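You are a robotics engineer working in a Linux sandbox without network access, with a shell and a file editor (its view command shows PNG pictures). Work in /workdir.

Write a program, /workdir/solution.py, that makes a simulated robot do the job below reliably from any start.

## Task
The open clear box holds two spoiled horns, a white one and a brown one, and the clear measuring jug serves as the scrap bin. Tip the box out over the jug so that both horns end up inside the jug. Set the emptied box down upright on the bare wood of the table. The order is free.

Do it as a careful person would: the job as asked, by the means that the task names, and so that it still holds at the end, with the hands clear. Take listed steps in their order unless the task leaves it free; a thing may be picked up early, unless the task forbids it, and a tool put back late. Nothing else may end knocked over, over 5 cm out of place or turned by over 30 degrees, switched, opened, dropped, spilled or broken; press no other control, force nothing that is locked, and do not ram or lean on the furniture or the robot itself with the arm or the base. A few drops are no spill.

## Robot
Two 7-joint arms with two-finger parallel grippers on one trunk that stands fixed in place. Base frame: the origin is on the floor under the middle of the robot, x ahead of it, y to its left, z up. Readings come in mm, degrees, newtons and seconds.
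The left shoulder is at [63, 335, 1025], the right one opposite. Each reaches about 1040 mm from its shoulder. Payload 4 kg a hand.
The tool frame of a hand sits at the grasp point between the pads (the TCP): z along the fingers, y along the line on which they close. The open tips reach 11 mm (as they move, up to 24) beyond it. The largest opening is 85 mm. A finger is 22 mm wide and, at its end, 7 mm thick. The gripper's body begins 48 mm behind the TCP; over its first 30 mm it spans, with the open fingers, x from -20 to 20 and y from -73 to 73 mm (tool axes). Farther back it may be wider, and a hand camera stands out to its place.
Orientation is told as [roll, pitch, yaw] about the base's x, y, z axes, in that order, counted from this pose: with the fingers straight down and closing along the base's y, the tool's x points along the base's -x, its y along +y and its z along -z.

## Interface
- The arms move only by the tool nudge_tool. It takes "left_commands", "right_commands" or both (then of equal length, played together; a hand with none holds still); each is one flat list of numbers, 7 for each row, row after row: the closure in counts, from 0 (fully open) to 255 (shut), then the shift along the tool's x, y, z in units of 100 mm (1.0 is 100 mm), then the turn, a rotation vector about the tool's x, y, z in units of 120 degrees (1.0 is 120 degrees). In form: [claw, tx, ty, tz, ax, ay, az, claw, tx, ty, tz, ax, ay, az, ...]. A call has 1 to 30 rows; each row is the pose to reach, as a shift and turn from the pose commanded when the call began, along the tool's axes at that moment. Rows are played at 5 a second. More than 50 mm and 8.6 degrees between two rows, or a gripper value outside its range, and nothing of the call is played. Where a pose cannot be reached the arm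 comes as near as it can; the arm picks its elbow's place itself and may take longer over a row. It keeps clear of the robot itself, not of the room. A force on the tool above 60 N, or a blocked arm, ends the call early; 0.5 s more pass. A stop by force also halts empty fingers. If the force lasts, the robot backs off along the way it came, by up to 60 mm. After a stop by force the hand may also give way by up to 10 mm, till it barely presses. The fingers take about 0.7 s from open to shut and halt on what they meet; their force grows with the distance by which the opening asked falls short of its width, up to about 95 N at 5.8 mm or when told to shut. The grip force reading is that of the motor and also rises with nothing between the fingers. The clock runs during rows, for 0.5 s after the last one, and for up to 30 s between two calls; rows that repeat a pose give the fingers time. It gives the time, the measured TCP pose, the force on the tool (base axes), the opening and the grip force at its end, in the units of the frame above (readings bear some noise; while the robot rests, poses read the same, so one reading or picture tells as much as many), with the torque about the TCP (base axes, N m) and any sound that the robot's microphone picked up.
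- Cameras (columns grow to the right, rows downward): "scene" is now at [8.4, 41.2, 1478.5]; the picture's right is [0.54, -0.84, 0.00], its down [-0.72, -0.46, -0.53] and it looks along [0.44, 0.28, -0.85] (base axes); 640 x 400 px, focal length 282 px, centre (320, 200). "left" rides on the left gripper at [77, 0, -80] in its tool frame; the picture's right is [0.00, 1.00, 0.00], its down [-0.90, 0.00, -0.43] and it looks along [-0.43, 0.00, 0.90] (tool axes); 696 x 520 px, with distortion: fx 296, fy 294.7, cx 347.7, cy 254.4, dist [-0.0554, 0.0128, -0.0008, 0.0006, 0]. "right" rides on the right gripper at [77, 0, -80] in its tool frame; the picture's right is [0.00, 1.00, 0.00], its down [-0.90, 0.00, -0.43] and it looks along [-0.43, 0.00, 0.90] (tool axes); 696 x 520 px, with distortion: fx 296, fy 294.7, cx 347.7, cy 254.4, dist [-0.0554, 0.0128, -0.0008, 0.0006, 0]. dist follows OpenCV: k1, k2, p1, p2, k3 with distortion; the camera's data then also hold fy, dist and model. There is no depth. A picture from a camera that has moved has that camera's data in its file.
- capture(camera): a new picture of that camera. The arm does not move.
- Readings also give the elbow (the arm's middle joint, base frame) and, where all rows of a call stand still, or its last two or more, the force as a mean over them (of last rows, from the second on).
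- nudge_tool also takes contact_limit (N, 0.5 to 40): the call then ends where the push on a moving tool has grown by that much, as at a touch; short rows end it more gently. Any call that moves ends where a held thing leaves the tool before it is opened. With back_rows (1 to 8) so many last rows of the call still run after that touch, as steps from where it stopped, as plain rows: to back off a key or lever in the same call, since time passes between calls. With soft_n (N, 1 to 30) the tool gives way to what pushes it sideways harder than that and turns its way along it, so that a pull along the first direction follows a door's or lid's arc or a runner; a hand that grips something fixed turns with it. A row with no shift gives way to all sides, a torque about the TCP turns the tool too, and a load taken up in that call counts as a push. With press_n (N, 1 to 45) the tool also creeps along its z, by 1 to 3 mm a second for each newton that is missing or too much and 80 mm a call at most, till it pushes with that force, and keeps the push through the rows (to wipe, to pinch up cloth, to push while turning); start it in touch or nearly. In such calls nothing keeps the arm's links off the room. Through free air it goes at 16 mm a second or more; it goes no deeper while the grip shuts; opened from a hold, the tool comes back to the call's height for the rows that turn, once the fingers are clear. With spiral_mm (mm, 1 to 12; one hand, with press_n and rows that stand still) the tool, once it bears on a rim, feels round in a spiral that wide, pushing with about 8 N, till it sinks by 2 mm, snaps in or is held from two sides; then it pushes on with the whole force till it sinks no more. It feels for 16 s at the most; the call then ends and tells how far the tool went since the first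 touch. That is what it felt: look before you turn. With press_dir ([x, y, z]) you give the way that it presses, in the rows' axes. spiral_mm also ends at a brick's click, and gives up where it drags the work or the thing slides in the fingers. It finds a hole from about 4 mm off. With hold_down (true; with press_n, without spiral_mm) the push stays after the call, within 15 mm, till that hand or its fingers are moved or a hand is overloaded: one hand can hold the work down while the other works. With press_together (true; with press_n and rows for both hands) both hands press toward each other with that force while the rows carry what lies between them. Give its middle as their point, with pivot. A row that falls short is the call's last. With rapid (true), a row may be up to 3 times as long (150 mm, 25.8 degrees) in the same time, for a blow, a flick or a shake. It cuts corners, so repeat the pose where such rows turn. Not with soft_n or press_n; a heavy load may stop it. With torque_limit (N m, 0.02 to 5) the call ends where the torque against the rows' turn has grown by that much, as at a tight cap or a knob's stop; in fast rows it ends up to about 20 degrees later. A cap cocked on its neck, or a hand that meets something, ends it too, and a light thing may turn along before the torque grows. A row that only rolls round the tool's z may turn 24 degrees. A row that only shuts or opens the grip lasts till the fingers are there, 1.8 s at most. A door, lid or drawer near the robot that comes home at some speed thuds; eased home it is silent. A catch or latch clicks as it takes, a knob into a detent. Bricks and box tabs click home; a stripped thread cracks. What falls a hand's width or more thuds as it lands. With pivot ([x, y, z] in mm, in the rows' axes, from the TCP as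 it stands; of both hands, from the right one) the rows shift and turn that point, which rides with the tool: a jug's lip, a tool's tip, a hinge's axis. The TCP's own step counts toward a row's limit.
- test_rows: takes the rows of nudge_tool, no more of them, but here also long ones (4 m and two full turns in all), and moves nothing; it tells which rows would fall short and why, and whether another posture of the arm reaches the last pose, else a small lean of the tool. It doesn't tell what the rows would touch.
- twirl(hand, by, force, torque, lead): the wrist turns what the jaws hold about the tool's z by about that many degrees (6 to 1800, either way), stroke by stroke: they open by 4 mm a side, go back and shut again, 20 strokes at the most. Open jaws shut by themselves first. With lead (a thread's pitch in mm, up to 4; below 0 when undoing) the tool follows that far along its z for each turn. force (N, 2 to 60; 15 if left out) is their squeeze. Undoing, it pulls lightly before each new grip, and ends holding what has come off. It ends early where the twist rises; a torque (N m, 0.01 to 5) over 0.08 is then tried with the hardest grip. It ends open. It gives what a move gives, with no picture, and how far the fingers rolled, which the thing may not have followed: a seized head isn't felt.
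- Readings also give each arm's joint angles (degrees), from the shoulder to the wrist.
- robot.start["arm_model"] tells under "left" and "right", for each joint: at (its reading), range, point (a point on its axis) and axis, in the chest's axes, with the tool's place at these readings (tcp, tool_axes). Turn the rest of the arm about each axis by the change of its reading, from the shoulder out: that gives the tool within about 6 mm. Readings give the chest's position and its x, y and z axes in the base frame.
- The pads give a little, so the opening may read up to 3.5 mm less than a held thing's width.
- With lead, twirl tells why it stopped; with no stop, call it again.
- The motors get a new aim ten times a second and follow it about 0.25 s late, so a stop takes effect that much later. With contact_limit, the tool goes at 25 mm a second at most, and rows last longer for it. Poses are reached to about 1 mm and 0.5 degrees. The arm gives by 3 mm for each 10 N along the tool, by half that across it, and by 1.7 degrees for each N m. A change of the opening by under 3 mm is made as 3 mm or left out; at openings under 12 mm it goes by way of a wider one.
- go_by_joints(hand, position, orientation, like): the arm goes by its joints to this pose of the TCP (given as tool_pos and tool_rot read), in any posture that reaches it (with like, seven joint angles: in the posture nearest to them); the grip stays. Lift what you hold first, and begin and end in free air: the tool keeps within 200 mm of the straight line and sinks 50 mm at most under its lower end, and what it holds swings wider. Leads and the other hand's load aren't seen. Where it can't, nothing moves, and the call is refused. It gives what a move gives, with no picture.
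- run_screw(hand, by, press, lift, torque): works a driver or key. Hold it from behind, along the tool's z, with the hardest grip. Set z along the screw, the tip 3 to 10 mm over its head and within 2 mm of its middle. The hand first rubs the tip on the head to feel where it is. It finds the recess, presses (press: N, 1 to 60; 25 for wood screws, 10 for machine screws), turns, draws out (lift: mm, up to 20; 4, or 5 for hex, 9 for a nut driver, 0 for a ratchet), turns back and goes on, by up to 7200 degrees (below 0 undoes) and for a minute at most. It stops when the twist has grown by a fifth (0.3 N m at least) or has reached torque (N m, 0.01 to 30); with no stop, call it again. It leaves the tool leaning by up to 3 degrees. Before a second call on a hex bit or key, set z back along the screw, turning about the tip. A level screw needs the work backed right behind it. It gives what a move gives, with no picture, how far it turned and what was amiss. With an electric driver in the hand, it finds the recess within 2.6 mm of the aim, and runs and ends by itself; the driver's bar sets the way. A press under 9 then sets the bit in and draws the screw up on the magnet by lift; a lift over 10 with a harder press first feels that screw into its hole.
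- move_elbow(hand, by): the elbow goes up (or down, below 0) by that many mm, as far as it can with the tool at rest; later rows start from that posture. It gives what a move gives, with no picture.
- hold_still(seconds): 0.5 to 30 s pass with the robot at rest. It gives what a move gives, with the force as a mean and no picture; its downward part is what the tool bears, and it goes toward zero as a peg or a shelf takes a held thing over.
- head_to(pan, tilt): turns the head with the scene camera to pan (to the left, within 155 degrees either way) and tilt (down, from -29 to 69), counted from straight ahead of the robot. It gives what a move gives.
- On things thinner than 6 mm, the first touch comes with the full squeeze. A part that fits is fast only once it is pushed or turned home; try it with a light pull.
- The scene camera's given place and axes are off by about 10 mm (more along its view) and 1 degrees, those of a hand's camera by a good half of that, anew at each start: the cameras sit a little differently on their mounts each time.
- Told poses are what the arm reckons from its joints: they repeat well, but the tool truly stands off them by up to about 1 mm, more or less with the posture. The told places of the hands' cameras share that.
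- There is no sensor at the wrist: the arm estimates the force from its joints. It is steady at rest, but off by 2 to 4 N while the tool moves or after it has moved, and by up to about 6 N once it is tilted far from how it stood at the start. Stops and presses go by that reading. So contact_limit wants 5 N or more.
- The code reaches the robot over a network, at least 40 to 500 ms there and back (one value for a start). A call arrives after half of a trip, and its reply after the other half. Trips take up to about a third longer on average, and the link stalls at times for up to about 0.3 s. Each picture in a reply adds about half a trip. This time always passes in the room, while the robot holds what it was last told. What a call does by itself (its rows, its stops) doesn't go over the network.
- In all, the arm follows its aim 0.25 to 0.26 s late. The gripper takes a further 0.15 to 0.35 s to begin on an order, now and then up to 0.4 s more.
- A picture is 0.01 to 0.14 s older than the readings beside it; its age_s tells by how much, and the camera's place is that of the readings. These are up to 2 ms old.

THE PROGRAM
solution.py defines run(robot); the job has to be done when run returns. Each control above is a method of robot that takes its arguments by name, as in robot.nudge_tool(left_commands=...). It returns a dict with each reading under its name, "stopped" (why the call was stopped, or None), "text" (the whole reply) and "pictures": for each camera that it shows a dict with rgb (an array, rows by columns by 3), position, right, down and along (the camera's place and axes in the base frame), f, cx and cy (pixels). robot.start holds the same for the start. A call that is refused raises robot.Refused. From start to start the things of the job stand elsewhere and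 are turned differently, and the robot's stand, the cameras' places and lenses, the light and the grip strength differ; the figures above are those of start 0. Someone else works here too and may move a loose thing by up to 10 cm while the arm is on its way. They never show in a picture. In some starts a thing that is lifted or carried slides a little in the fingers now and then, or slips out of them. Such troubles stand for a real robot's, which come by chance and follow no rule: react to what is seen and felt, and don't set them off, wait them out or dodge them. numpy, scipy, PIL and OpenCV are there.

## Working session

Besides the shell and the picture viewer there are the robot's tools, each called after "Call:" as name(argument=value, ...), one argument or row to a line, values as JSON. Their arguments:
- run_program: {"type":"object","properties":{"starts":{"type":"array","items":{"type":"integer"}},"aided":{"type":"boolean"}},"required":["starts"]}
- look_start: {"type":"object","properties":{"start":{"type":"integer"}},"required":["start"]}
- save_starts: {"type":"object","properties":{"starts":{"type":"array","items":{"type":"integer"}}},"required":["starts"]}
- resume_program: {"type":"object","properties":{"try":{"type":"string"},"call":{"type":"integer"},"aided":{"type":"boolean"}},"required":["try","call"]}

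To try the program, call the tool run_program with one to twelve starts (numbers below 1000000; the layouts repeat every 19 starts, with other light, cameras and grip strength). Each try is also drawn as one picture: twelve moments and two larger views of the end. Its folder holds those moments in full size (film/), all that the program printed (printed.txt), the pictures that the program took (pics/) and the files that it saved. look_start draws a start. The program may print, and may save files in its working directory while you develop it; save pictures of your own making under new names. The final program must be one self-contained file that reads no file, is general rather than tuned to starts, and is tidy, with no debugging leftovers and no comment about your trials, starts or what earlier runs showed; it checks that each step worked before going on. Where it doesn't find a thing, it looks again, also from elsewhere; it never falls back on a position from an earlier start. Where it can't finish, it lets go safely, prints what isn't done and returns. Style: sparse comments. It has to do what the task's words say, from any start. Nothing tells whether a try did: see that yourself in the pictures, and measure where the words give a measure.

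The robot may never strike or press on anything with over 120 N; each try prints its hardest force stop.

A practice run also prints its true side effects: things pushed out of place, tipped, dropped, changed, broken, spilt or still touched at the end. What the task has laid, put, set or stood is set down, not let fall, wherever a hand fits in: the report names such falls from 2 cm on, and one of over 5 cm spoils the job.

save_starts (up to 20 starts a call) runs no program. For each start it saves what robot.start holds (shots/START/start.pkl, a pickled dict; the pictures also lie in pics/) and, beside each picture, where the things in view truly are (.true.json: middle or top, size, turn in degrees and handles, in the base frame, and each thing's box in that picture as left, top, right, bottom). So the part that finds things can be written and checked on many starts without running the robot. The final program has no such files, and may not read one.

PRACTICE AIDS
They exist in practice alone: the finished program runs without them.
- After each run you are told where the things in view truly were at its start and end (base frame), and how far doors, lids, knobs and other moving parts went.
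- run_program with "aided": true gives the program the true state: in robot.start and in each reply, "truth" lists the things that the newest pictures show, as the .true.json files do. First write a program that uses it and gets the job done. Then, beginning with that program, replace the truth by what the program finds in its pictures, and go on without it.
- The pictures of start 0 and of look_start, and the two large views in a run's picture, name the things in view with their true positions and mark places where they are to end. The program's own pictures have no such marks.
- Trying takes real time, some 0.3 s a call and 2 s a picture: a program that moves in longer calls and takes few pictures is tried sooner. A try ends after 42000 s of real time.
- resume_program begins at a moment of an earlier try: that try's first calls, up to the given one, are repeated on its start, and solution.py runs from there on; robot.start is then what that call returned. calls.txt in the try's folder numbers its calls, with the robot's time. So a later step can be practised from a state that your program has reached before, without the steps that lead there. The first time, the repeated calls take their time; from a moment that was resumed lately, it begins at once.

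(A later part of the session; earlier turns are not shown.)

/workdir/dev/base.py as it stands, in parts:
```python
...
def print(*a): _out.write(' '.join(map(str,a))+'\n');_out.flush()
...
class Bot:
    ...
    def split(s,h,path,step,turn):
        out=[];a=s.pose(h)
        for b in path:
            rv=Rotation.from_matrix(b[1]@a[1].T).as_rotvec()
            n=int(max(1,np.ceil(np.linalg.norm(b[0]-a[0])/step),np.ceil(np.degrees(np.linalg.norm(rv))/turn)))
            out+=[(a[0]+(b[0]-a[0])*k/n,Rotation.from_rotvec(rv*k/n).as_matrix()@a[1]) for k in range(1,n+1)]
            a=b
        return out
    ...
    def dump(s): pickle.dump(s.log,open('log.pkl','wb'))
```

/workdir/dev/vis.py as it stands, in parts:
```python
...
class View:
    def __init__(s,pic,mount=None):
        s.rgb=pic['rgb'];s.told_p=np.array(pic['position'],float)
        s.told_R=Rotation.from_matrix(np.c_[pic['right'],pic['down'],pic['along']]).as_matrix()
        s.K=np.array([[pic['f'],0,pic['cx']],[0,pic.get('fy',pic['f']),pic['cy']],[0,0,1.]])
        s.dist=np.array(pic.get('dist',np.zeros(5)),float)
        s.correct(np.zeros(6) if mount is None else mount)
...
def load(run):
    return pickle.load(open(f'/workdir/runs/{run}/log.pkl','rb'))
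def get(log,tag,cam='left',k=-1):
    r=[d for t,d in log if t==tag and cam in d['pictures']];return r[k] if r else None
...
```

View /tmp/m.png

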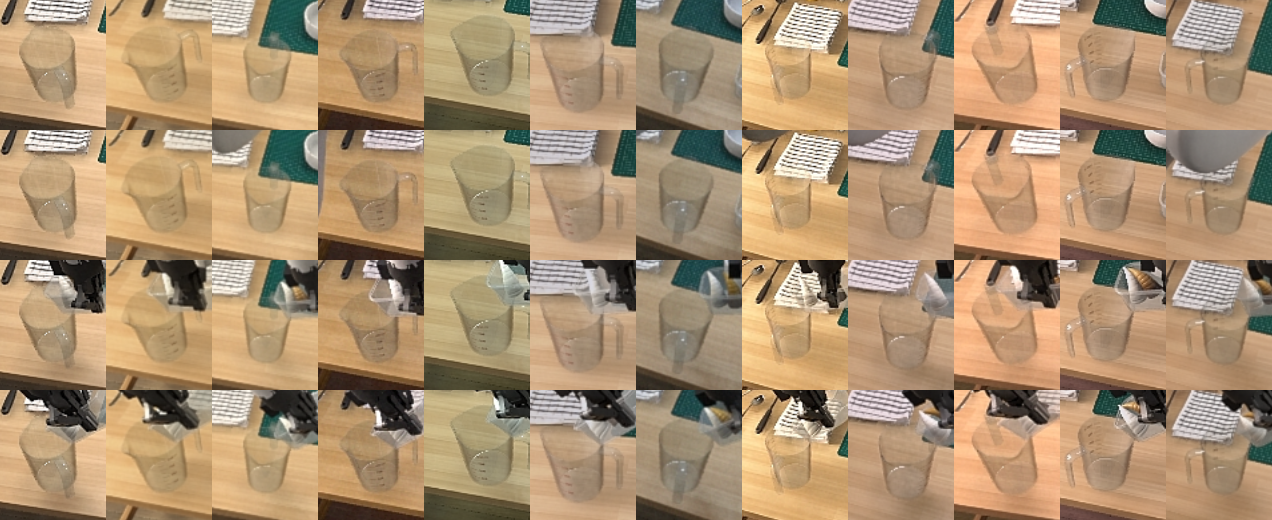

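```bash
cd /workdir; cat > dev/p1.py <<'E'
"""Tips the two horns out of the clear box into the jug and stands the box on bare wood."""
from dataclasses import dataclass, replace

import cv2
import numpy as np
from scipy.optimize import least_squares
from scipy.spatial.transform import Rotation

X, Y, Z = np.eye(3)
DOWN = np.diag([-1.0, 1.0, -1.0])
LIGHT, WARMTH, REDNESS = range(3)


def vec(*values):
    return np.array(values, float)


def rot(axis, degrees):
    return Rotation.from_rotvec(np.radians(degrees) * axis).as_matrix()


def blur(image, sigma):
    return cv2.GaussianBlur(image, (0, 0), sigma)


def sample(image, uv):
    return cv2.remap(image, uv[..., 0].astype(np.float32), uv[..., 1].astype(np.float32), cv2.INTER_LINEAR)


def shrink(mask, size):
    return cv2.erode(mask.astype(np.uint8), np.ones((size, size), np.uint8)) > 0


def apart(a, b):
    return float(np.linalg.norm(a[:2] - b[:2]))


# ---------------------------------------------------------------- cameras

class View:
    """A picture with its camera; mount corrects the told place (mm) and axes (degrees)."""

    def __init__(self, picture, mount=np.zeros(6)):
        self.rgb = np.ascontiguousarray(picture["rgb"], np.uint8)
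        self.told_place = np.array(picture["position"], float)
        axes = np.c_[picture["right"], picture["down"], picture["along"]]
        self.told_axes = Rotation.from_matrix(axes).as_matrix()
        self.focal = vec(picture["f"], picture.get("fy", picture["f"]))
        self.centre = vec(picture["cx"], picture["cy"])
        self.dist = np.array(picture.get("dist", np.zeros(5)), float)
        self.correct(mount)
        r, g, b = np.moveaxis(np.log(blur(self.rgb.astype(np.float32), 0.8) + 4), 2, 0)
        self.tones = np.dstack([(r + g + b) / 3, r - b, r - g])
        self.clear = self._clear_of_fingers()

    def correct(self, mount):
        self.place = self.told_place + self.told_axes @ mount[:3]
        self.axes = self.told_axes @ Rotation.from_rotvec(np.radians(mount[3:])).as_matrix()

    def _clear_of_fingers(self):
        bright = blur(self.rgb.max(2), 1.5)
        _, labels = cv2.connectedComponents((bright < 0.3 * np.percentile(bright, 75)).astype(np.uint8))
        fingers = np.isin(labels, labels[-1][labels[-1] > 0])
        fingers[:len(fingers) // 2] = False
        clear = shrink(~shrink(~shrink(~fingers, 21), 21), 11)
        clear[:3] = clear[-3:] = clear[:, :3] = clear[:, -3:] = False
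        return clear.astype(np.float32)

    def project(self, points):
        local = (points - self.place) @ self.axes
        depth = np.maximum(local[..., 2], 1e-3)
        x, y = local[..., 0] / depth, local[..., 1] / depth
        k1, k2, p1, p2, k3 = self.dist
        r = np.minimum(x * x + y * y, 4)
        gain = 1 + r * (k1 + r * (k2 + r * k3))
        bent = np.stack([x * gain + 2 * p1 * x * y + p2 * (r + 2 * x * x),
                         y * gain + 2 * p2 * x * y + p1 * (r + 2 * y * y)], -1)
        return np.clip(bent * self.focal + self.centre, -1e4, 1e4)

    def rays(self, uv):
        matrix = np.r_[np.c_[np.diag(self.focal), self.centre], [Z]]
        flat = cv2.undistortPoints(np.array(uv, float).reshape(-1, 1, 2), matrix, self.dist)[:, 0]
        rays = np.c_[flat, np.ones(len(flat))]
        return rays / np.linalg.norm(rays, axis=1, keepdims=True)

    def read(self, points):
        """The tones seen at a grid of points, and which of them are in sight."""
        uv = self.project(points)
        return sample(self.tones, uv), sample(self.clear, uv) > 0.99


def level_grid(low, high, step, z):
    x, y = np.meshgrid(np.arange(low[0], high[0], step), np.arange(low[1], high[1], step), indexing="ij")
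    return np.dstack([x, y, np.full_like(x, z)])


def triangulate(first, second, rays_a, rays_b):
    """Where pairs of rays meet, and by how many pixels they miss."""
    a, b, gap = rays_a @ first.axes.T, rays_b @ second.axes.T, second.place - first.place
    cos = (a * b).sum(1)
    sin2 = np.maximum(1 - cos * cos, 1e-6)
    s, t = (a @ gap - cos * (b @ gap)) / sin2, (cos * (a @ gap) - b @ gap) / sin2
    miss = np.cross(a, b) @ gap / np.sqrt(sin2) / np.maximum(np.hypot(s, t), 50)
    return (first.place + a * s[:, None] + second.place + b * t[:, None]) / 2, miss * first.focal[0]


def match_features(views):
    sift = cv2.SIFT_create(2500, contrastThreshold=0.015)
    found = [sift.detectAndCompute(cv2.cvtColor(v.rgb, cv2.COLOR_RGB2GRAY), None) for v in views]
    pairs = []
    for i, j in zip(*np.triu_indices(len(views), 1)):
        (spots_a, codes_a), (spots_b, codes_b) = found[i], found[j]
        if min(len(spots_a), len(spots_b)) < 10:
            continue
        good = [m for m, n in cv2.BFMatcher().knnMatch(codes_a, codes_b, k=2) if m.distance < 0.75 * n.distance]
        if good:
            a = views[i].rays([spots_a[m.queryIdx].pt for m in good])
            b = views[j].rays([spots_b[m.trainIdx].pt for m in good])
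            points, miss = triangulate(views[i], views[j], a, b)
            keep = (abs(miss) < 15) & (points[:, 2] > 600) & (points[:, 2] < 950)
            pairs.append((views[i], views[j], a[keep], b[keep]))
    return pairs


def match_on_plane(views, z):
    """Matches the table's own pattern between views laid flat at its height."""
    step = 1.25
    grid = level_grid((380, -550), (1100, 700), step, z)
    flats = []
    for view in views:
        tones, seen = view.read(grid)
        detail = blur(tones[..., LIGHT], 1.2) - blur(tones[..., LIGHT], 5)
        detail /= np.sqrt(blur(detail * detail, 10) + 1e-4)
        coloured = blur(abs(tones[..., WARMTH]), 5) > 0.25
        flats.append((np.clip(128 + 45 * detail, 0, 255).astype(np.uint8), shrink(seen, 31) & coloured))
    pairs = []
    for i, j in zip(*np.triu_indices(len(views), 1)):
        (a, seen_a), (b, seen_b) = flats[i], flats[j]
        here = cv2.goodFeaturesToTrack(a, 500, 0.08, 14, mask=(seen_a & seen_b).astype(np.uint8), blockSize=15)
        if here is None:
            continue
        there, ok, error = cv2.calcOpticalFlowPyrLK(a, b, here, None, winSize=(25, 25), maxLevel=1)
        back, ok_back, _ = cv2.calcOpticalFlowPyrLK(b, a, there, None, winSize=(25, 25), maxLevel=1)
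        keep = ((ok & ok_back > 0) & (np.linalg.norm(back - here, axis=2) < 0.3) & (error < 20))[:, 0]
        if keep.sum() >= 5:
            rays = [view.rays(view.project(grid[0, 0] + np.c_[spots[keep, 0, ::-1] * step, np.zeros(keep.sum())]))
                    for view, spots in ((views[i], here), (views[j], there))]
            pairs.append((views[i], views[j], *rays))
    return pairs


def adjust_mount(views, pairs, mount, scales):
    """The mount that makes the matched rays meet best, and the heights at which they do."""
    def meet(trial):
        for view in views:
            view.correct(trial)
        return [np.concatenate(part) for part in zip(*(triangulate(*pair) for pair in pairs))]

    if sum(len(pair[2]) for pair in pairs) < 40:
        return mount, np.zeros(0)
    prior = np.repeat([12.0, 1.2], 3)
    for scale in scales:
        mount = least_squares(lambda m: np.r_[meet(m)[1], m / prior], mount, loss="cauchy", f_scale=scale).x
    points, miss = meet(mount)
    return mount, points[abs(miss) < 0.6, 2]


def lowest_level(heights):
    near = (abs(heights[:, None] - heights) < 3).sum(1)
    level = heights[near >= max(0.15 * near.max(), min(6, near.max()))].min() + 1
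    for _ in range(3):
        level = np.median(heights[abs(heights - level) < 4])
    return float(level)


def calibrate(views):
    """The hand camera's mount and the table's height, or None."""
    mount, heights = adjust_mount(views, match_features(views), np.zeros(6), (3, 1, 0.4))
    for _ in range(2):
        if len(heights) < 20:
            return None
        mount, heights = adjust_mount(views, match_on_plane(views, lowest_level(heights)), mount, (0.5, 0.3))
    return (mount, lowest_level(heights)) if len(heights) >= 20 else None


# ---------------------------------------------------------------- the box and the jug

@dataclass
class Box:
    rim: np.ndarray
    yaw: float
    length: float = 162.0
    width: float = 90.0
    height: float = 61.0

    @property
    def axes(self):
        return rot(Z, self.yaw)

    def outside(self, points):
        """How far points lie outside the rim's outline, seen from above."""
        corner = 0.27 * self.width
        q = abs((points - self.rim) @ self.axes)[..., :2] - vec(self.length, self.width) / 2 + corner
        return np.linalg.norm(np.maximum(q, 0), axis=-1) + np.minimum(q.max(-1), 0) - corner

    def outline(self):
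        corner = 0.27 * self.width
        half = vec(self.length / 2 - corner, self.width / 2 - corner, 0)
        points, normals = [], []
        for k, count in enumerate((12, 30, 12, 30)):
            start, end = (half * np.sign(rot(Z, 90 * k + turn) @ X) for turn in (-45, 45))
            points += [*np.linspace(start, end, count, endpoint=False), *[end] * 10]
            normals += [rot(Z, 90 * k + turn) @ X for turn in [0] * count + list(range(0, 90, 9))]
        normals = np.array(normals) @ self.axes.T
        return self.rim + np.array(points) @ self.axes.T + corner * normals, normals


@dataclass
class Jug:
    rim: np.ndarray
    radius: float = 59.0
    foot_radius: float = 45.0
    height: float = 145.0

    @property
    def foot(self):
        return self.rim - Z * self.height


def circle(centre, radius, count=100):
    angles = np.linspace(0, 2 * np.pi, count, endpoint=False)
    normals = np.c_[np.cos(angles), np.sin(angles), np.zeros(count)]
    return centre + radius * normals, normals


def search_grid(z, near=None):
    if near is None:
        return level_grid((330, -520), (880, 680), 2.5, z)
    return level_grid(near - 210, near + 210, 2.5, z)


def edge_field(views, grid, mix):
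    """Summed directions of the rise of a tone, and how many views see each point."""
    field, count = 0, 0
    for view in views:
        tones, seen = view.read(grid)
        slope = np.dstack(np.gradient(blur(tones @ np.float32(mix), 1)))
        seen = shrink(seen, 5).astype(np.float32)
        field = field + slope * (seen / np.sqrt((slope ** 2).sum(2) + 0.015 ** 2))[..., None]
        count = count + seen
    return field, count


def line_field(views, grid):
    """As edge_field, for edges and thin lines of either sign (directions with doubled angle)."""
    field, count = 0, 0
    for view in views:
        tones, seen = view.read(grid)
        gx, gy = np.gradient(blur(tones[..., :2] * np.float32([0.5, 1]), 0.7), axis=(0, 1))
        xx, yy, xy = (blur(product.sum(2), 1) for product in (gx * gx, gy * gy, gx * gy))
        seen = shrink(seen, 5).astype(np.float32)
        field = field + np.dstack([xx - yy, 2 * xy]) * (seen / (xx + yy + 0.006 ** 2))[..., None]
        count = count + seen
    return field, count


def match_outline(field, count, outside, doubled=False):
    """How well the field follows an outline (given as distances from it) at every grid point."""
    weight = np.exp(-0.5 * (outside / 2.5) ** 2)
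    weight /= weight.sum()
    gx, gy = np.gradient(outside)
    angle = np.arctan2(gy, gx) * (2 if doubled else 1)
    total, seen = (sum(cv2.filter2D(image, -1, kernel, borderType=cv2.BORDER_CONSTANT) for image, kernel in terms)
                   for terms in (zip(cv2.split(field), (weight * np.cos(angle), weight * np.sin(angle))),
                                 [(count, weight)]))
    return total / np.maximum(seen + 0.1, 1)


def peaks(score, number):
    tops = np.argwhere(score == cv2.dilate(score, np.ones((21, 21), np.uint8)))
    return [tuple(top) for top in tops[np.argsort(-score[tuple(tops.T)])[:number]]]


def trace(views, points, normals, reach, response):
    """For each view, the outline's points that show an edge nearby, and where that edge lies."""
    offsets = np.arange(-reach - 6, reach + 6.1, 0.5)
    strip = points[:, None] + normals[:, None] * offsets[:, None]
    traces = []
    for view in views:
        tones, seen = view.read(strip)
        pixel = np.linalg.norm(points.mean(0) - view.place) / view.focal[0]
        tones = cv2.GaussianBlur(tones, (0, 0), sigmaX=max(1.5, 1.5 * pixel), sigmaY=1.2)
        strength = response(tones)[:, 12:-12]
        best = strength.argmax(1)
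        index = np.flatnonzero(seen.all(1))
        spots = strip[index, best[index] + 12]
        sharp = (best[index] % (strength.shape[1] - 1) > 0) & (strength.max(1)[index] > 0.002)
        traces.append((view.place, index, spots, sharp, pixel))
    return traces


def fit_outlines(views, outlines, start, leeway, reaches):
    """Fits a model's level outlines to the views. Gives its values and the share that fits in each view."""
    def misses(values):
        for (points, normals, _), traces in zip(outlines(values), found):
            for place, index, spots, sharp, pixel in traces:
                hits = place + (spots - place) * ((points[0, 2] - place[2]) / (spots[:, 2:] - place[2]))
                miss = ((hits - points[index]) * normals[index]).sum(1) / (0.5 + 0.5 * pixel)
                yield np.where(sharp, miss, 30)

    values = start
    for reach in reaches:
        found = [trace(views, points, normals, reach, response) for points, normals, response in outlines(values)]
        values = least_squares(lambda v: np.concatenate([*misses(v), *[(v - start) / leeway] * 3]),
                               values, loss="cauchy", f_scale=max(0.7, reach / 6)).x
    shares = [(abs(miss) < 1).sum() / max(len(miss), 50) for miss in misses(values)]
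    return values, np.reshape(shares, (-1, len(views)))


def box_edge(tones):
    return np.gradient(tones[..., WARMTH], axis=1)


def jug_lip(tones):
    warmth = tones[..., WARMTH]
    return np.minimum(np.roll(warmth, 6, 1), np.roll(warmth, -6, 1)) - warmth


def jug_floor_edge(tones):
    return np.gradient(tones[..., WARMTH] - 0.5 * tones[..., LIGHT], axis=1)


def fit_box(views, box, table, resize=True):
    def model(v):
        return Box(vec(v[0], v[1], table + v[5]), *v[2:])

    start = vec(*box.rim[:2], box.yaw, box.length, box.width, box.height)
    leeway = vec(50, 50, 50, *((4, 3, 1.5) if resize else (0.01, 0.01, 0.01)))
    values, shares = fit_outlines(views, lambda v: [(*model(v).outline(), box_edge)], start, leeway, (9, 5, 3))
    return model(values), shares[0]


def fit_jug(views, jug, table, resize=True):
    def model(v):
        return Jug(vec(v[0], v[1], table + v[4]), *v[2:])

    def outlines(v):
        trial = model(v)
        return [(*circle(trial.rim, trial.radius), jug_lip),
                (*circle(trial.foot + 3 * Z, trial.foot_radius), jug_floor_edge)]

    start = vec(*jug.rim[:2], jug.radius, jug.foot_radius, jug.height)
    leeway = vec(50, 50, *((3, 3, 5) if resize else (0.01, 0.01, 0.01)))
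    values, shares = fit_outlines(views, outlines, start, leeway, (9, 5, 3))
    return model(values), shares


def box_candidates(views, table, like, near=None):
    grid = search_grid(table + like.height, near)
    field, count = edge_field(views, grid, (0, 1, 0))
    patch = level_grid((-110, -110), (111, 111), 2.5, 0)
    yaws = np.arange(0, 180, 5.0)
    scores = np.array([match_outline(field, count, replace(like, rim=0 * Z, yaw=yaw).outside(patch)) for yaw in yaws])
    best = scores.max(0)
    return [(replace(like, rim=grid[top], yaw=yaws[scores[:, top[0], top[1]].argmax()]), best[top])
            for top in peaks(best, 3)]


def jug_candidates(views, table, like, near=None):
    rims, feet = search_grid(table + like.height, near), search_grid(table + 3, near)
    radii = np.linalg.norm(level_grid((-80, -80), (81, 81), 2.5, 0), axis=2)
    score = (match_outline(*line_field(views, rims), radii - like.radius, doubled=True)
             + match_outline(*edge_field(views, feet, (-0.5, 1, 0)), radii - like.foot_radius)) / 2
    return [(replace(like, rim=rims[top]), score[top]) for top in peaks(score, 3)]
E
cat > dev/t1.py <<'E'
import sys,glob,pickle,time; sys.path.insert(0,'/workdir/dev')
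from p1 import *
from vis import load,get
def jugpos(j):
    a=np.radians(j['yaw']);c=np.array(j['centre'])-16.5*np.array([np.cos(a),np.sin(a),0]);c[2]=j['foot_top_z'][1];return c
def boxpos(b): return vec(*b['centre'][:2],b['foot_top_z'][1]),b['yaw']%180
RUNS=[d[5:] for d in sorted(glob.glob('runs/009*')+glob.glob('runs/010*')+glob.glob('runs/004_start[1-4]'))]
if __name__=='__main__':
  out={}
  for run in RUNS:
    log=load(run);T=get(log,'v4')['all'];z0=T['food box']['foot_top_z'][0]
    views=[View(get(log,t)['pictures']['left']) for t in('v1','v2','v3','v4')]
    t=time.time();m,z=calibrate(views);out[run]=m,z;t1=time.time()
    B=box_candidates(views,z,Box(0*Z,0));J=jug_candidates(views,z,Jug(0*Z))
    bp,by=boxpos(T['food box']);jp=jugpos(T['measuring jug'])
    print(run[-3:],f'dz {z-z0:.1f} | box',*[f'{s:.2f}@{apart(b.rim,bp):.0f}' for b,s in B],'| jug',*[f'{s:.2f}@{apart(b.rim,jp):.0f}' for b,s in J],f'{t1-t:.1f} {time.time()-t1:.1f}')
  pickle.dump(out,open('dev/mounts3.pkl','wb'))
E
python3 dev/t1.py
```

```text
rt1 dz 1.5 | box 0.84@5 0.57@192 0.53@292 | jug 0.53@1 0.35@244 0.34@323 1.0 0.7
rt2 dz 3.5 | box 0.77@4 0.53@219 0.49@196 | jug 0.52@3 0.39@435 0.32@514 1.2 0.7
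rt3 dz 2.1 | box 0.74@6 0.53@193 0.50@163 | jug 0.58@3 0.39@295 0.36@372 0.9 0.7
rt4 dz 2.1 | box 0.85@3 0.56@170 0.55@199 | jug 0.33@497 0.33@454 0.33@633 1.1 0.7
100 dz 3.1 | box 0.80@2 0.49@196 0.48@176 | jug 0.44@2 0.37@534 0.36@786 1.0 0.7
101 dz 2.0 | box 0.78@6 0.57@390 0.54@193 | jug 0.47@3 0.32@724 0.29@596 1.0 0.7
102 dz -1.2 | box 0.80@4 0.58@382 0.53@179 | jug 0.39@5 0.35@375 0.32@471 1.1 0.7
103 dz 2.5 | box 0.68@4 0.56@196 0.53@180 | jug 0.50@2 0.30@162 0.27@205 1.1 0.7
104 dz 2.7 | box 0.75@1 0.48@446 0.44@383 | jug 0.37@643 0.36@4 0.34@384 1.1 0.7
105 dz 3.1 | box 0.78@2 0.62@488 0.54@438 | jug 0.50@4 0.33@698 0.30@613 1.0 0.7
106 dz 3.4 | box 0.76@3 0.57@191 0.52@311 | jug 0.48@2 0.41@317 0.32@634 1.1 0.7
107 dz 0.3 | box 0.80@4 0.52@196 0.47@181 | jug 0.37@2 0.29@808 0.29@403 1.0 0.7
108 dz 2.8 | box 0.80@2 0.50@181 0.50@497 | jug 0.39@3 0.33@577 0.33@780 1.1 0.7
109 dz 3.7 | box 0.79@1 0.55@379 0.54@395 | jug 0.44@1 0.35@593 0.31@726 1.0 0.7
110 dz 0.4 | box 0.72@4 0.60@202 0.57@229 | jug 0.48@2 0.33@299 0.32@356 0.9 0.7
111 dz 0.6 | box 0.80@2 0.57@189 0.52@219 | jug 0.48@2 0.30@418 0.29@768 1.1 0.7
112 dz 3.0 | box 0.67@4 0.56@185 0.50@222 | jug 0.54@3 0.27@223 0.27@479 1.0 0.7
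113 dz 3.5 | box 0.70@1 0.56@384 0.52@181 | jug 0.48@1 0.39@936 0.36@715 1.0 0.7
114 dz 2.2 | box 0.81@2 0.56@376 0.55@209 | jug 0.49@2 0.35@489 0.30@396 1.1 0.7
122 dz -0.1 | box 0.71@4 0.56@181 0.53@200 | jug 0.50@4 0.30@162 0.29@388 1.1 0.7
```

```bash
cd /workdir; cat >> dev/p1.py <<'E'


def wood_share(views, grid):
    """For points of the table top, the share of the views that show the colour of its wood there."""
    votes, count = 0, 0
    for view in views:
        tones, seen = view.read(grid)
        warm = tones[seen & (tones[..., WARMTH] > 0.25) & (tones[..., REDNESS] > 0)]
        if len(warm) < 100:
            continue
        level = np.percentile(warm[:, LIGHT], 70)
        off = blur(tones, 1) - np.median(warm[abs(warm[:, LIGHT] - level) < 0.2], axis=0)
        wood = (off[..., LIGHT] > -0.5) & (abs(off[..., WARMTH]) < 0.3) & (abs(off[..., REDNESS]) < 0.15)
        votes, count = votes + (wood & seen), count + seen
    return (votes / np.maximum(count, 1) * np.ones(grid.shape[:2])).astype(np.float32)
E
cat > dev/t2.py <<'E'
import sys; sys.path.insert(0,'/workdir/dev')
from t1 import *
M=pickle.load(open('dev/mounts3.pkl','rb'));ims=[]
for run in RUNS:
    log=load(run);m,z=M[run]
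    views=[View(get(log,t)['pictures']['left'],m) for t in('v1','v2','v3','v4')]
    w=wood_share(views,search_grid(z))[::-1,::-1]
    ims.append(cv2.copyMakeBorder(cv2.resize(w*255,None,fx=.62,fy=.62,interpolation=cv2.INTER_AREA),2,2,2,2,cv2.BORDER_CONSTANT,value=128))
cv2.imwrite('/tmp/m.png',np.vstack([np.hstack(ims[i:i+4]) for i in range(0,20,4)]).astype(np.uint8))
E
python3 dev/t2.py
```

```text
(no output)
```

View /tmp/m.png

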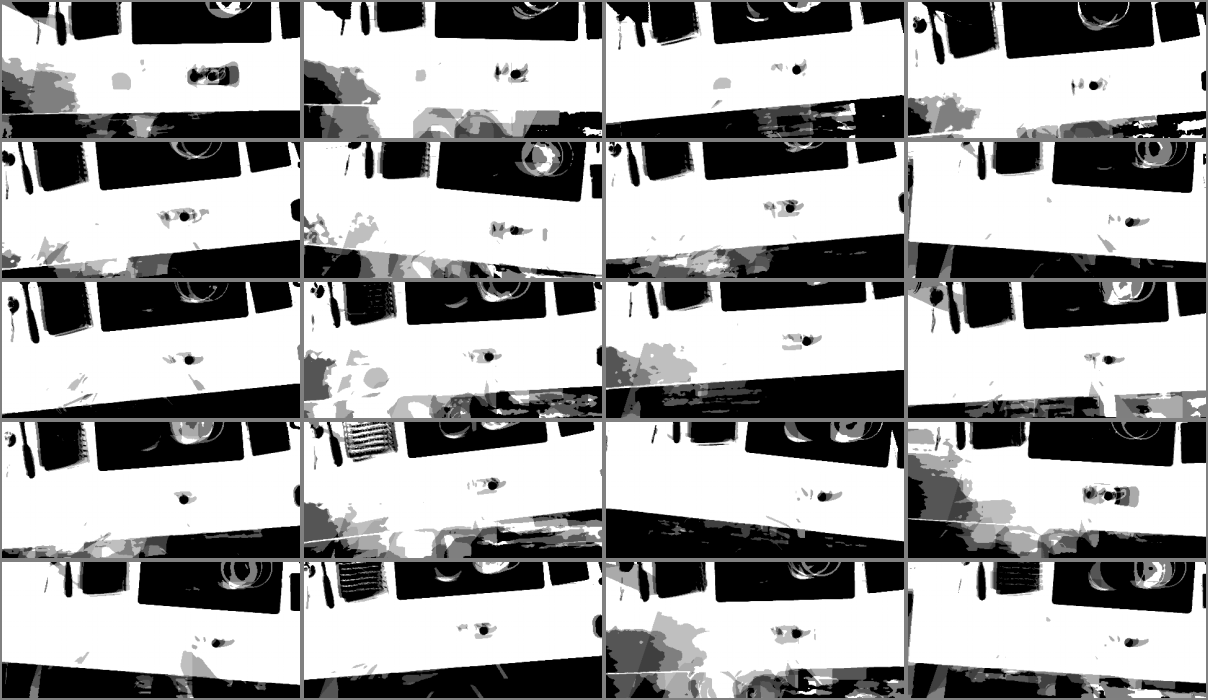

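```bash
cd /workdir; cat >> dev/p1.py <<'E'


def behind_front_edge(views, grid):
    """How far points of the table's plane lie behind its front edge: the best straight step from dark to light."""
    rise, count = 0, 0
    for view in views:
        tones, seen = view.read(grid)
        seen = shrink(seen, 5)
        rise = rise + np.clip(np.gradient(blur(tones[..., LIGHT], 1), axis=0), -0.1, 0.1) * seen
        count = count + seen
    rise = (rise / np.maximum(count, 1)).ravel()
    lines = []
    for angle in np.arange(-30, 30, 0.5):
        depth = (grid - grid[0, 0]) @ rot(Z, angle)[:, 0] + 1000
        sums = np.bincount((depth.ravel() / 2.5).astype(int), rise)
        lines.append((sums.max(), angle, sums.argmax() * 2.5))
    _, angle, edge = max(lines)
    return (grid - grid[0, 0]) @ rot(Z, angle)[:, 0] + 1000 - edge


class Table:
    """The table top's height and a map of its bare wood."""

    def __init__(self, views, z):
        self.z = z
        self.grid = level_grid((280, -560), (900, 700), 2.5, z)
        self.wood = (wood_share(views, self.grid) > 0.4) & (behind_front_edge(views, self.grid) > 0)

    def wood_around(self, points):
        cells = (points[..., 1::-1] - self.grid[0, 0, 1::-1]) / 2.5
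        return sample(blur(self.wood.astype(np.float32), 14), cells)
E
python3 - <<'E'
s=open('/workdir/dev/p1.py').read()
s=s.replace("grid = search_grid(table + like.height, near)","grid = search_grid(table.z + like.height, near)")
s=s.replace("best = scores.max(0)\n","best = scores.max(0) * np.minimum(table.wood_around(grid) / 0.7, 1)\n")
s=s.replace("search_grid(table + like.height, near), search_grid(table + 3, near)","search_grid(table.z + like.height, near), search_grid(table.z + 3, near)")
s=s.replace("    return [(replace(like, rim=rims[top])","    score *= np.minimum(table.wood_around(feet) / 0.7, 1)\n    return [(replace(like, rim=rims[top])")
s=s.replace("table + v[5]","table.z + v[5]").replace("table + v[4]","table.z + v[4]")
open('/workdir/dev/p1.py','w').write(s)
E
cat > dev/t3.py <<'E'
import sys; sys.path.insert(0,'/workdir/dev')
from t1 import *
np.set_printoptions(precision=1,suppress=True,linewidth=200)
M=pickle.load(open('dev/mounts3.pkl','rb'))
for run in RUNS:
    log=load(run);m,z=M[run];T=get(log,'v4')['all']
    W={t:View(get(log,t)['pictures']['left'],m) for t in('v1','v2','v3','v4','j1','j2','over','pre')}
    views=[W[t] for t in('v1','v2','v3','v4')];tb=Table(views,z)
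    B=box_candidates(views,tb,Box(0*Z,0));J=jug_candidates(views,tb,Jug(0*Z))
    bp,by=boxpos(T['food box']);jp=jugpos(T['measuring jug'])
    b,sh=fit_box([W[t] for t in('v3','v4','over')],B[0][0],tb);b2,sh2=fit_box([W['pre']],b,tb,False)
    j0=min(J,key=lambda j:apart(j[0].rim,jp))[0];j,sj=fit_jug([W['j1'],W['j2']],j0,tb)
    f=lambda a:' '.join(f'{x:.0f}' for x in np.ravel(a))
    print(run[-3:],'B',*[f'{s:.2f}' for b_,s in B[:2]],b.rim-bp,f([b.yaw-by,b.length,b.width,b.height]),'|',f(sh*100),'pre',f(b2.rim[:2]-bp[:2]),f(b2.yaw-by),f(sh2*100),'J',*[f'{s:.2f}' for b_,s in J[:2]],j.rim-jp,f([j.radius,j.foot_radius,j.height]),'|',f(sj*100))
E
python3 dev/t3.py
```

```text
rt1 B 0.78 0.34 [ 1.   0.7 -3.6] -0 164 90 55 | 100 99 100 pre 1 1 -0 100 J 0.53 0.28 [ 0.7 -1.4 -1.8] 58 49 142 | 82 57 82 58
rt2 B 0.77 0.34 [ 0.   0.4 -1.7] -0 163 90 56 | 100 87 94 pre -0 1 -0 100 J 0.52 0.27 [ 2.1 -1.7  0.6] 59 49 142 | 74 42 100 62
rt3 B 0.74 0.33 [ 1.1  1.5 -3.7] 1 163 89 55 | 100 98 100 pre 1 2 1 59 J 0.58 0.28 [ 1.   0.7 -0.4] 59 49 142 | 72 79 100 59
rt4 B 0.85 0.28 [-0.7 -0.4 -2.5] 0 163 90 55 | 98 100 100 pre -1 -0 -0 96 J 0.33 0.30 [-1.4  0.5 -0.3] 58 48 143 | 51 52 61 55
100 B 0.80 0.46 [ 0.2  1.  -0.5] -0 163 90 56 | 100 100 100 pre 1 0 -0 62 J 0.44 0.28 [ 0.9 -1.   0.2] 59 48 142 | 74 56 54 40
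101 B 0.78 0.48 [-0.2  0.3 -2.3] 0 163 90 56 | 100 100 97 pre 1 0 0 78 J 0.47 0.27 [1.7 1.  0.3] 59 49 143 | 48 55 100 32
102 B 0.80 0.47 [ 0.7  0.8 -1.7] -0 162 89 61 | 100 100 86 pre -1 -2 -0 90 J 0.39 0.30 [ 1.4  3.3 -2. ] 59 49 144 | 82 57 100 49
103 B 0.68 0.38 [-0.3 -0.5 -1.6] 0 162 90 56 | 93 100 100 pre -1 0 -0 100 J 0.50 0.25 [ 0.6  0.8 -2.1] 60 49 140 | 66 68 100 56
104 B 0.75 0.48 [-0.4  0.5 -2.9] -0 162 89 55 | 98 100 100 pre -0 1 -0 60 J 0.36 0.24 [-1.7 -1.2 -0.7] 59 49 142 | 74 57 100 58
105 B 0.78 0.54 [-0.6  0.4 -2.1] 0 162 89 56 | 100 100 97 pre -0 1 -0 75 J 0.50 0.30 [ 0.9 -2.5  4. ] 59 49 146 | 35 52 100 44
106 B 0.76 0.32 [-0.4  0.1 -1.3] -0 162 89 56 | 94 100 87 pre -1 0 -1 97 J 0.48 0.29 [ 2.3 -0.3  0.3] 59 49 142 | 70 65 100 51
107 B 0.80 0.43 [-0.7  0.6 -2.7] 0 163 90 57 | 95 98 60 pre 1 1 -0 80 J 0.37 0.25 [ 0.4 -2.4 -1.6] 59 49 143 | 50 70 100 54
108 B 0.80 0.50 [-0.4 -0.2 -1.2] -1 162 90 57 | 100 100 93 pre 0 0 -1 83 J 0.39 0.25 [ 0.3 -1.6 -0.3] 59 49 142 | 48 46 100 41
109 B 0.79 0.48 [-0.3  0.1  0.5] -0 163 89 57 | 100 100 98 pre -0 -0 -1 87 J 0.44 0.30 [-0.2 -1.1  0.6] 59 48 142 | 63 33 70 35
110 B 0.72 0.41 [ 1.3  0.3 -2.8] -0 162 89 57 | 91 100 97 pre 1 0 -1 61 J 0.48 0.25 [-0.1  0.9 -2.2] 59 49 142 | 73 61 100 51
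111 B 0.80 0.40 [ 0.6 -1.3 -2.5] -0 163 89 58 | 100 94 94 pre 1 -2 -1 61 J 0.48 0.27 [-1.1 -0.4  5.3] 59 49 150 | 37 44 100 51
112 B 0.67 0.45 [-1.8  0.7 -1. ] -0 161 90 57 | 93 81 90 pre -2 1 -1 100 J 0.54 0.25 [ 0.4 -0.9 -1. ] 59 49 141 | 81 60 88 53
113 B 0.70 0.47 [-1.2 -1.8 -1. ] -0 161 89 57 | 100 100 94 pre -1 -2 -1 90 J 0.48 0.25 [ 1.5 -0.4  0.7] 59 48 142 | 69 42 100 57
114 B 0.81 0.47 [-1.1 -0.5 -1.1] -0 163 90 57 | 90 84 89 pre -1 0 -1 75 J 0.49 0.29 [-1.8 -0.1 -0.7] 59 49 142 | 54 35 84 32
122 B 0.71 0.41 [-1.1  1.1 -4.7] 0 162 89 55 | 98 100 100 pre -1 1 0 71 J 0.50 0.29 [-1.   1.8 -3.8] 59 49 141 | 75 60 100 54
```

```bash
cd /workdir; sed -i 's/foot_radius: float = 45.0/foot_radius: float = 49.0/; s/height: float = 145.0/height: float = 143.0/; s/height: float = 61.0/height: float = 58.0/' dev/p1.py
cat >> dev/p1.py <<'E'


def horn_marks(views, grid, inside):
    """Where all the views that see a point show a white, or a brown thing. Glints differ from view to view."""
    white, brown, count = inside, inside, 0
    for view in views:
        tones, seen = view.read(grid)
        if seen.any():
            warm = tones[seen & (tones[..., LIGHT] >= np.median(tones[seen][:, LIGHT]))]
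            off = tones - np.median(warm, axis=0)
            white = white & (~seen | (off[..., WARMTH] < -0.33) & (off[..., LIGHT] > -0.5))
            brown = brown & (~seen | (off[..., WARMTH] - off[..., LIGHT] > 0.7) & (off[..., REDNESS] > 0.08))
        count = count + seen
    return [shrink(marks & (count >= min(2, len(views))), 3) for marks in (white, brown)]


def likeness(before, after, jug):
    """How alike the jug's lower part looks in two pictures of the head camera."""
    points = np.vstack([circle(jug.foot + Z * h, jug.foot_radius + 8)[0] for h in (0, 45)])
    region = np.zeros(before.rgb.shape[:2], np.uint8)
    cv2.fillConvexPoly(region, cv2.convexHull(np.int32(before.project(points))), 1)
    details = []
    for view in (before, after):
        gx, gy = np.gradient(view.tones[..., LIGHT])
        details.append((np.dstack([gx, gy]) / np.sqrt(gx * gx + gy * gy + 0.02 ** 2)[..., None])[region > 0].ravel())
    a, b = details
    return float(a @ b / (np.linalg.norm(a) * np.linalg.norm(b) + 1e-9))
E
cat > dev/t4.py <<'E'
import sys; sys.path.insert(0,'/workdir/dev')
from t1 import *
np.set_printoptions(precision=1,suppress=True,linewidth=200)
M=pickle.load(open('dev/mounts3.pkl','rb'));ims=[]
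for run in RUNS[4:]:
    log=load(run);m,z=M[run];T=get(log,'v4')['all']
    W={t:View(get(log,t)['pictures']['left'],m) for t in('v1','v2','v3','v4','j1','j2','over','pre','out2','j3')}
    views=[W[t] for t in('v1','v2','v3','v4')];tb=Table(views,z)
    bp,by=boxpos(T['food box']);jp=jugpos(T['measuring jug']);bp2,by2=boxpos(get(log,'out2')['all']['food box']);jp2=jugpos(get(log,'j3')['all']['measuring jug'])
    o=[run[-3:]]
    for tags,p in((['j1'],jp),(['j1','j2'],jp),(['j3'],jp2)):
        J=jug_candidates([W[t] for t in tags],tb,Jug(0*Z),p);o+=[f'{J[0][1]:.2f}@{apart(J[0][0].rim,p):.0f}/{J[1][1]:.2f}']
    for tags,p in((['over'],bp),(['out2'],bp2)):
        J=box_candidates([W[t] for t in tags],tb,Box(0*Z,0),p);o+=[f'B{J[0][1]:.2f}@{apart(J[0][0].rim,p):.0f}/{J[1][1]:.2f}']
    row=[]
    for tags,p,y in((['over','v4'],bp,by),(['out2'],bp2,by2),(['j1','j2'],jp,None),(['j3'],jp2,None)):
        g=level_grid(p-110,p+110,2,z+15);ins=np.linalg.norm((g-p)[...,:2],axis=2)<52 if y is None else Box(p,y).outside(g)<-6
        a=horn_marks([W[t] for t in tags],g,ins);o+=[f'{a[0].sum()*4}/{a[1].sum()*4}']
        im=sample(W[tags[0]].rgb,W[tags[0]].project(g));im2=im.copy();im2[a[0]]=(0,0,255);im2[a[1]]=(255,0,0);row+=[im[20:-20],im2[20:-20]][(y is not None):]
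    ims.append(np.hstack(row))
    ref=View(get(log,'v2','scene')['pictures']['scene']);j=Jug(jp)
    for t in('tip20','tip45'):
        r=get(log,t,'scene')
        if r: new=View(r['pictures']['scene']);o+=[f'{likeness(ref,new,j):.2f}']
    for d in(4,8,20):
        n2=View(r['pictures']['scene']);n2.tones=np.roll(n2.tones,d,1);o+=[f'({likeness(ref,n2,j):.2f})']
    print(*o)
cv2.imwrite('/tmp/m.png',np.hstack([np.vstack(ims[:8]),np.vstack(ims[8:])])[...,::-1])
E
python3 dev/t4.py
```

```text
100 0.76@2/0.24 0.53@0/0.29 0.75@2/0.25 B0.79@2/0.27 B0.77@2/0.27 0/508 0/0 0/0 784/248 0.92 (0.09) (0.01) (-0.05)Traceback (most recent call last):
  File "/workdir/dev/t4.py", line 20, in <module>
    ims.append(np.hstack(row))
               ~~~~~~~~~^^^^^
    return _nx.concatenate(arrs, 1, dtype=dtype, casting=casting)
           ~~~~~~~~~~~~~~~^^^^^^^^^^^^^^^^^^^^^^^^^^^^^^^^^^^^^^^
ValueError: all the input array dimensions except for the concatenation axis must match exactly, but along dimension 0, the array at index 0 has size 70 and the array at index 2 has size 71
```

View /tmp/m.png

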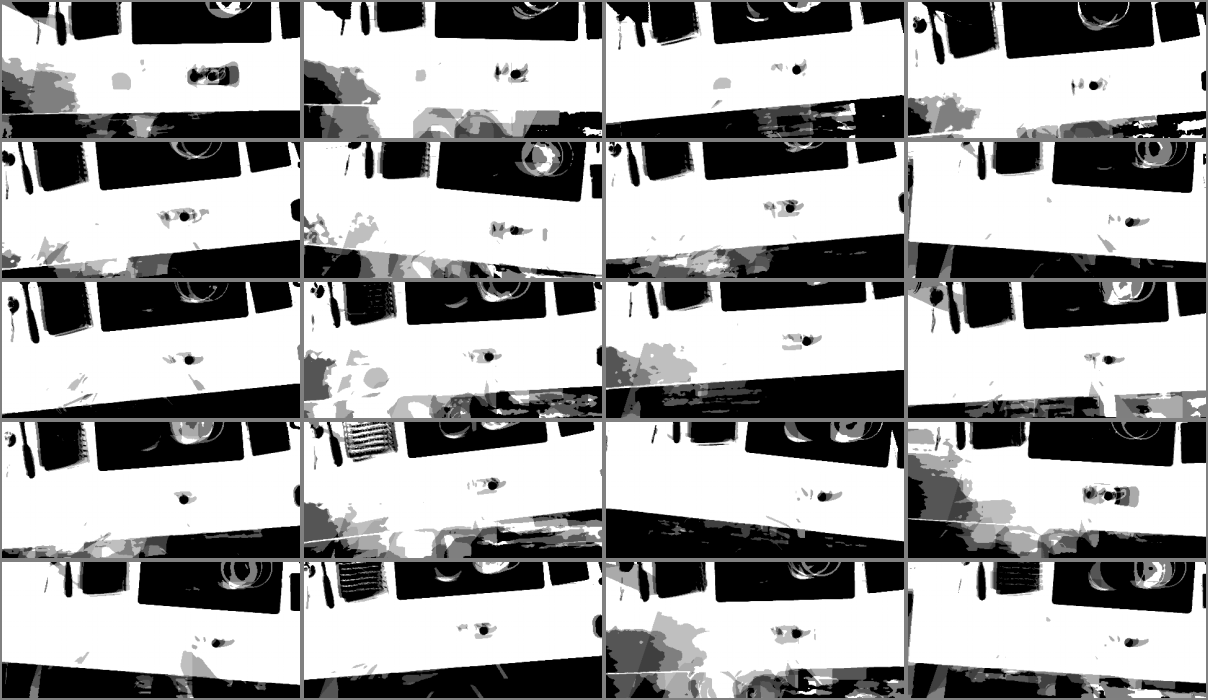

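```bash
cd /workdir; sed -i 's/level_grid(p-110,p+110,2,z+15)/level_grid(p-110,p+109,2,z+15)/' dev/t4.py; python3 dev/t4.py
```

```text
100 0.76@2/0.24 0.53@0/0.29 0.75@2/0.25 B0.79@2/0.27 B0.77@2/0.27 0/508 0/0 0/0 784/248 0.92 (0.09) (0.01) (-0.05)
101 0.73@2/0.22 0.51@0/0.20 0.63@2/0.24 B0.79@2/0.28 B0.80@2/0.32 0/320 0/0 0/0 616/320 0.94 (0.14) (-0.05) (0.10)
102 0.71@2/0.19 0.51@4/0.22 0.63@0/0.24 B0.75@0/0.27 B0.73@0/0.37 0/524 0/0 0/0 0/660 0.93 (-0.09) (0.06) (-0.03)
103 0.74@0/0.22 0.54@0/0.24 0.65@2/0.25 B0.75@0/0.27 B0.71@0/0.35 0/564 4/0 0/0 324/388 0.09 (-0.09) (0.17) (-0.18)
104 0.76@2/0.25 0.56@2/0.20 0.69@0/0.24 B0.76@0/0.32 B0.74@0/0.30 0/428 0/0 0/0 4/36 0.87 0.87 (0.01) (-0.09) (0.01)
105 0.71@2/0.19 0.54@2/0.24 0.66@2/0.18 B0.75@0/0.28 B0.76@0/0.29 0/80 0/0 0/0 576/180 0.96 0.96 (0.07) (0.23) (0.03)
106 0.77@0/0.25 0.53@2/0.31 0.67@2/0.24 B0.75@0/0.31 B0.76@2/0.28 0/532 0/0 0/0 372/176 0.95 0.96 (-0.05) (0.14) (-0.04)
107 0.66@2/0.22 0.54@2/0.22 0.65@0/0.22 B0.77@2/0.26 B0.76@2/0.28 0/444 0/0 0/0 4/140 0.86 0.88 (0.07) (0.06) (-0.05)
108 0.69@2/0.23 0.55@0/0.25 0.66@2/0.23 B0.78@0/0.30 B0.77@0/0.28 0/528 0/0 0/0 0/252 0.96 0.96 (0.26) (0.08) (-0.16)
109 0.78@2/0.19 0.61@2/0.28 0.75@2/0.18 B0.74@0/0.30 B0.72@0/0.32 0/344 0/0 0/0 0/160 0.90 0.89 (0.08) (0.14) (0.07)
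110 0.75@0/0.23 0.55@0/0.34 0.60@3/0.22 B0.72@0/0.28 B0.72@2/0.30 0/532 0/0 0/0 0/652 0.91 0.92 (-0.16) (-0.09) (0.13)
111 0.71@4/0.22 0.53@4/0.34 0.62@0/0.24 B0.79@0/0.30 B0.74@0/0.29 352/324 52/0 0/0 156/756 0.96 0.94 (0.05) (0.19) (0.05)
112 0.76@0/0.20 0.57@2/0.24 0.68@0/0.20 B0.73@2/0.25 B0.73@2/0.26 0/528 0/0 0/0 0/504 0.84 0.81 (0.09) (0.02) (0.01)
113 0.75@0/0.20 0.53@2/0.23 0.71@2/0.19 B0.69@2/0.31 B0.69@2/0.33 0/536 0/0 0/0 280/184 0.91 0.90 (0.08) (0.06) (-0.03)
114 0.71@2/0.33 0.54@4/0.36 0.65@2/0.22 B0.76@2/0.30 B0.76@2/0.48 32/448 0/0 0/0 272/252 0.94 0.94 (0.11) (0.09) (-0.09)
122 0.78@4/0.21 0.58@4/0.25 0.67@4/0.22 B0.76@0/0.26 B0.77@0/0.25 0/488 0/0 0/0 8/308 0.96 0.96 (0.03) (0.01) (-0.02)
```

```bash
cd /workdir; cat > dev/t5.py <<'E'
import sys; sys.path.insert(0,'/workdir/dev')
from t1 import *
M=pickle.load(open('dev/mounts3.pkl','rb'));ims=[]
for run in RUNS[4:]:
    log=load(run);m,z=M[run];row=[];row2=[];o=[run[-3:]]
    for tag in('over','out2','j3'):
        d=get(log,tag);T=d['all'];v=View(d['pictures']['left'],m);p=jugpos(T['measuring jug']) if tag=='j3' else boxpos(T['food box'])[0]
        g=level_grid(p-110,p+109,2,z+15);t,seen=v.read(g)
        ins=np.linalg.norm((g-p)[...,:2],axis=2)<95 if tag=='j3' else Box(p,boxpos(T['food box'])[1]).outside(g)<15
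        ref=np.median(t[seen&~ins&(t[...,0]>np.median(t[seen&~ins][:,0])-.2)],axis=0)
        f=lambda a:','.join(f'{x:.2f}' for x in a)
        if tag!='out2':
            o+=['| ref',f(ref[1:])]
            for n in('left horn','painted horn'):
                c=np.array(T[n]['centre']);c[2]=z+18;o+=[f(np.median(v.read(level_grid(c-5,c+5,1,c[2]))[0].reshape(-1,3),0)-ref)]
        else: o+=['| floor',f(np.median(t[45:65,35:75].reshape(-1,3),0)-ref)]
        im=sample(v.rgb,v.project(g))[20:-20];w=np.clip(170+(t[20:-20,:,1]-ref[1])*250,0,255).astype(np.uint8)
        row+=[im,np.dstack([w]*3)]
    ims.append(np.hstack(row));print(*o)
cv2.imwrite('/tmp/m.png',np.hstack([np.vstack(ims[:8]),np.vstack(ims[8:])])[...,::-1])
E
python3 dev/t5.py
```

```text
100 | ref 0.34,0.09 -0.10,-0.28,-0.10 -0.62,0.62,0.13 | floor -0.07,-0.19,-0.05 | ref 0.37,0.11 0.26,-0.37,-0.14 -0.24,0.47,0.09
101 | ref 0.46,0.19 0.14,-0.26,-0.11 -0.39,0.50,0.12 | floor -0.04,-0.18,-0.07 | ref 0.46,0.20 0.42,-0.41,-0.19 -0.59,0.19,0.08
102 | ref 0.36,0.13 0.15,-0.31,-0.12 -0.50,0.75,0.14 | floor -0.06,-0.16,-0.06 | ref 0.33,0.13 0.32,-0.31,-0.14 -0.64,0.50,0.12
103 | ref 0.37,0.14 0.12,-0.28,-0.10 -0.52,0.70,0.15 | floor -0.04,-0.14,-0.03 | ref 0.40,0.16 0.31,-0.38,-0.15 -0.56,0.33,0.11
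104 | ref 0.35,0.09 0.01,-0.29,-0.11 -0.64,0.64,0.10 | floor -0.10,-0.14,-0.05 | ref 0.39,0.11 0.20,-0.35,-0.15 -0.68,0.26,0.05
105 | ref 0.52,0.18 -0.01,-0.32,-0.13 -0.54,0.51,0.06 | floor -0.08,-0.18,-0.06 | ref 0.52,0.19 0.33,-0.42,-0.15 -0.78,0.24,0.05
106 | ref 0.43,0.17 0.02,-0.28,-0.13 -0.56,0.58,0.13 | floor -0.09,-0.17,-0.06 | ref 0.44,0.18 0.27,-0.37,-0.18 -0.50,0.10,0.04
107 | ref 0.44,0.19 -0.06,-0.30,-0.12 -0.58,0.56,0.10 | floor -0.06,-0.20,-0.07 | ref 0.43,0.19 0.28,-0.31,-0.14 -0.61,0.22,0.05
108 | ref 0.42,0.13 0.07,-0.27,-0.11 -0.54,0.62,0.20 | floor -0.05,-0.16,-0.06 | ref 0.42,0.14 0.13,-0.29,-0.14 -0.46,0.20,0.09
109 | ref 0.40,0.15 -0.10,-0.24,-0.12 -0.65,0.57,0.09 | floor -0.09,-0.16,-0.07 | ref 0.43,0.16 0.03,-0.30,-0.15 -0.81,0.40,0.08
110 | ref 0.34,0.15 0.10,-0.31,-0.15 -0.58,0.81,0.14 | floor -0.10,-0.16,-0.06 | ref 0.34,0.16 0.32,-0.34,-0.17 -0.54,0.84,0.14
111 | ref 0.72,0.26 -0.12,-0.32,-0.10 -0.56,0.71,0.09 | floor -0.08,-0.24,-0.06 | ref 0.68,0.24 0.03,-0.36,-0.10 -0.88,0.45,0.13
112 | ref 0.30,0.11 0.19,-0.25,-0.09 -0.41,0.72,0.15 | floor -0.09,-0.12,-0.03 | ref 0.33,0.13 0.32,-0.33,-0.13 -0.57,0.42,0.13
113 | ref 0.39,0.17 0.14,-0.23,-0.10 -0.45,0.57,0.12 | floor -0.06,-0.11,-0.03 | ref 0.38,0.17 0.30,-0.38,-0.17 -0.37,0.24,0.08
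114 | ref 0.46,0.19 -0.10,-0.34,-0.11 -0.63,0.51,0.12 | floor 0.37,-0.47,-0.19 | ref 0.42,0.16 -0.02,-0.33,-0.11 -0.21,0.11,0.06
122 | ref 0.50,0.27 0.20,-0.29,-0.13 -0.42,0.57,0.10 | floor -0.11,-0.13,-0.05 | ref 0.54,0.29 0.33,-0.35,-0.17 -0.50,0.20,0.06
```

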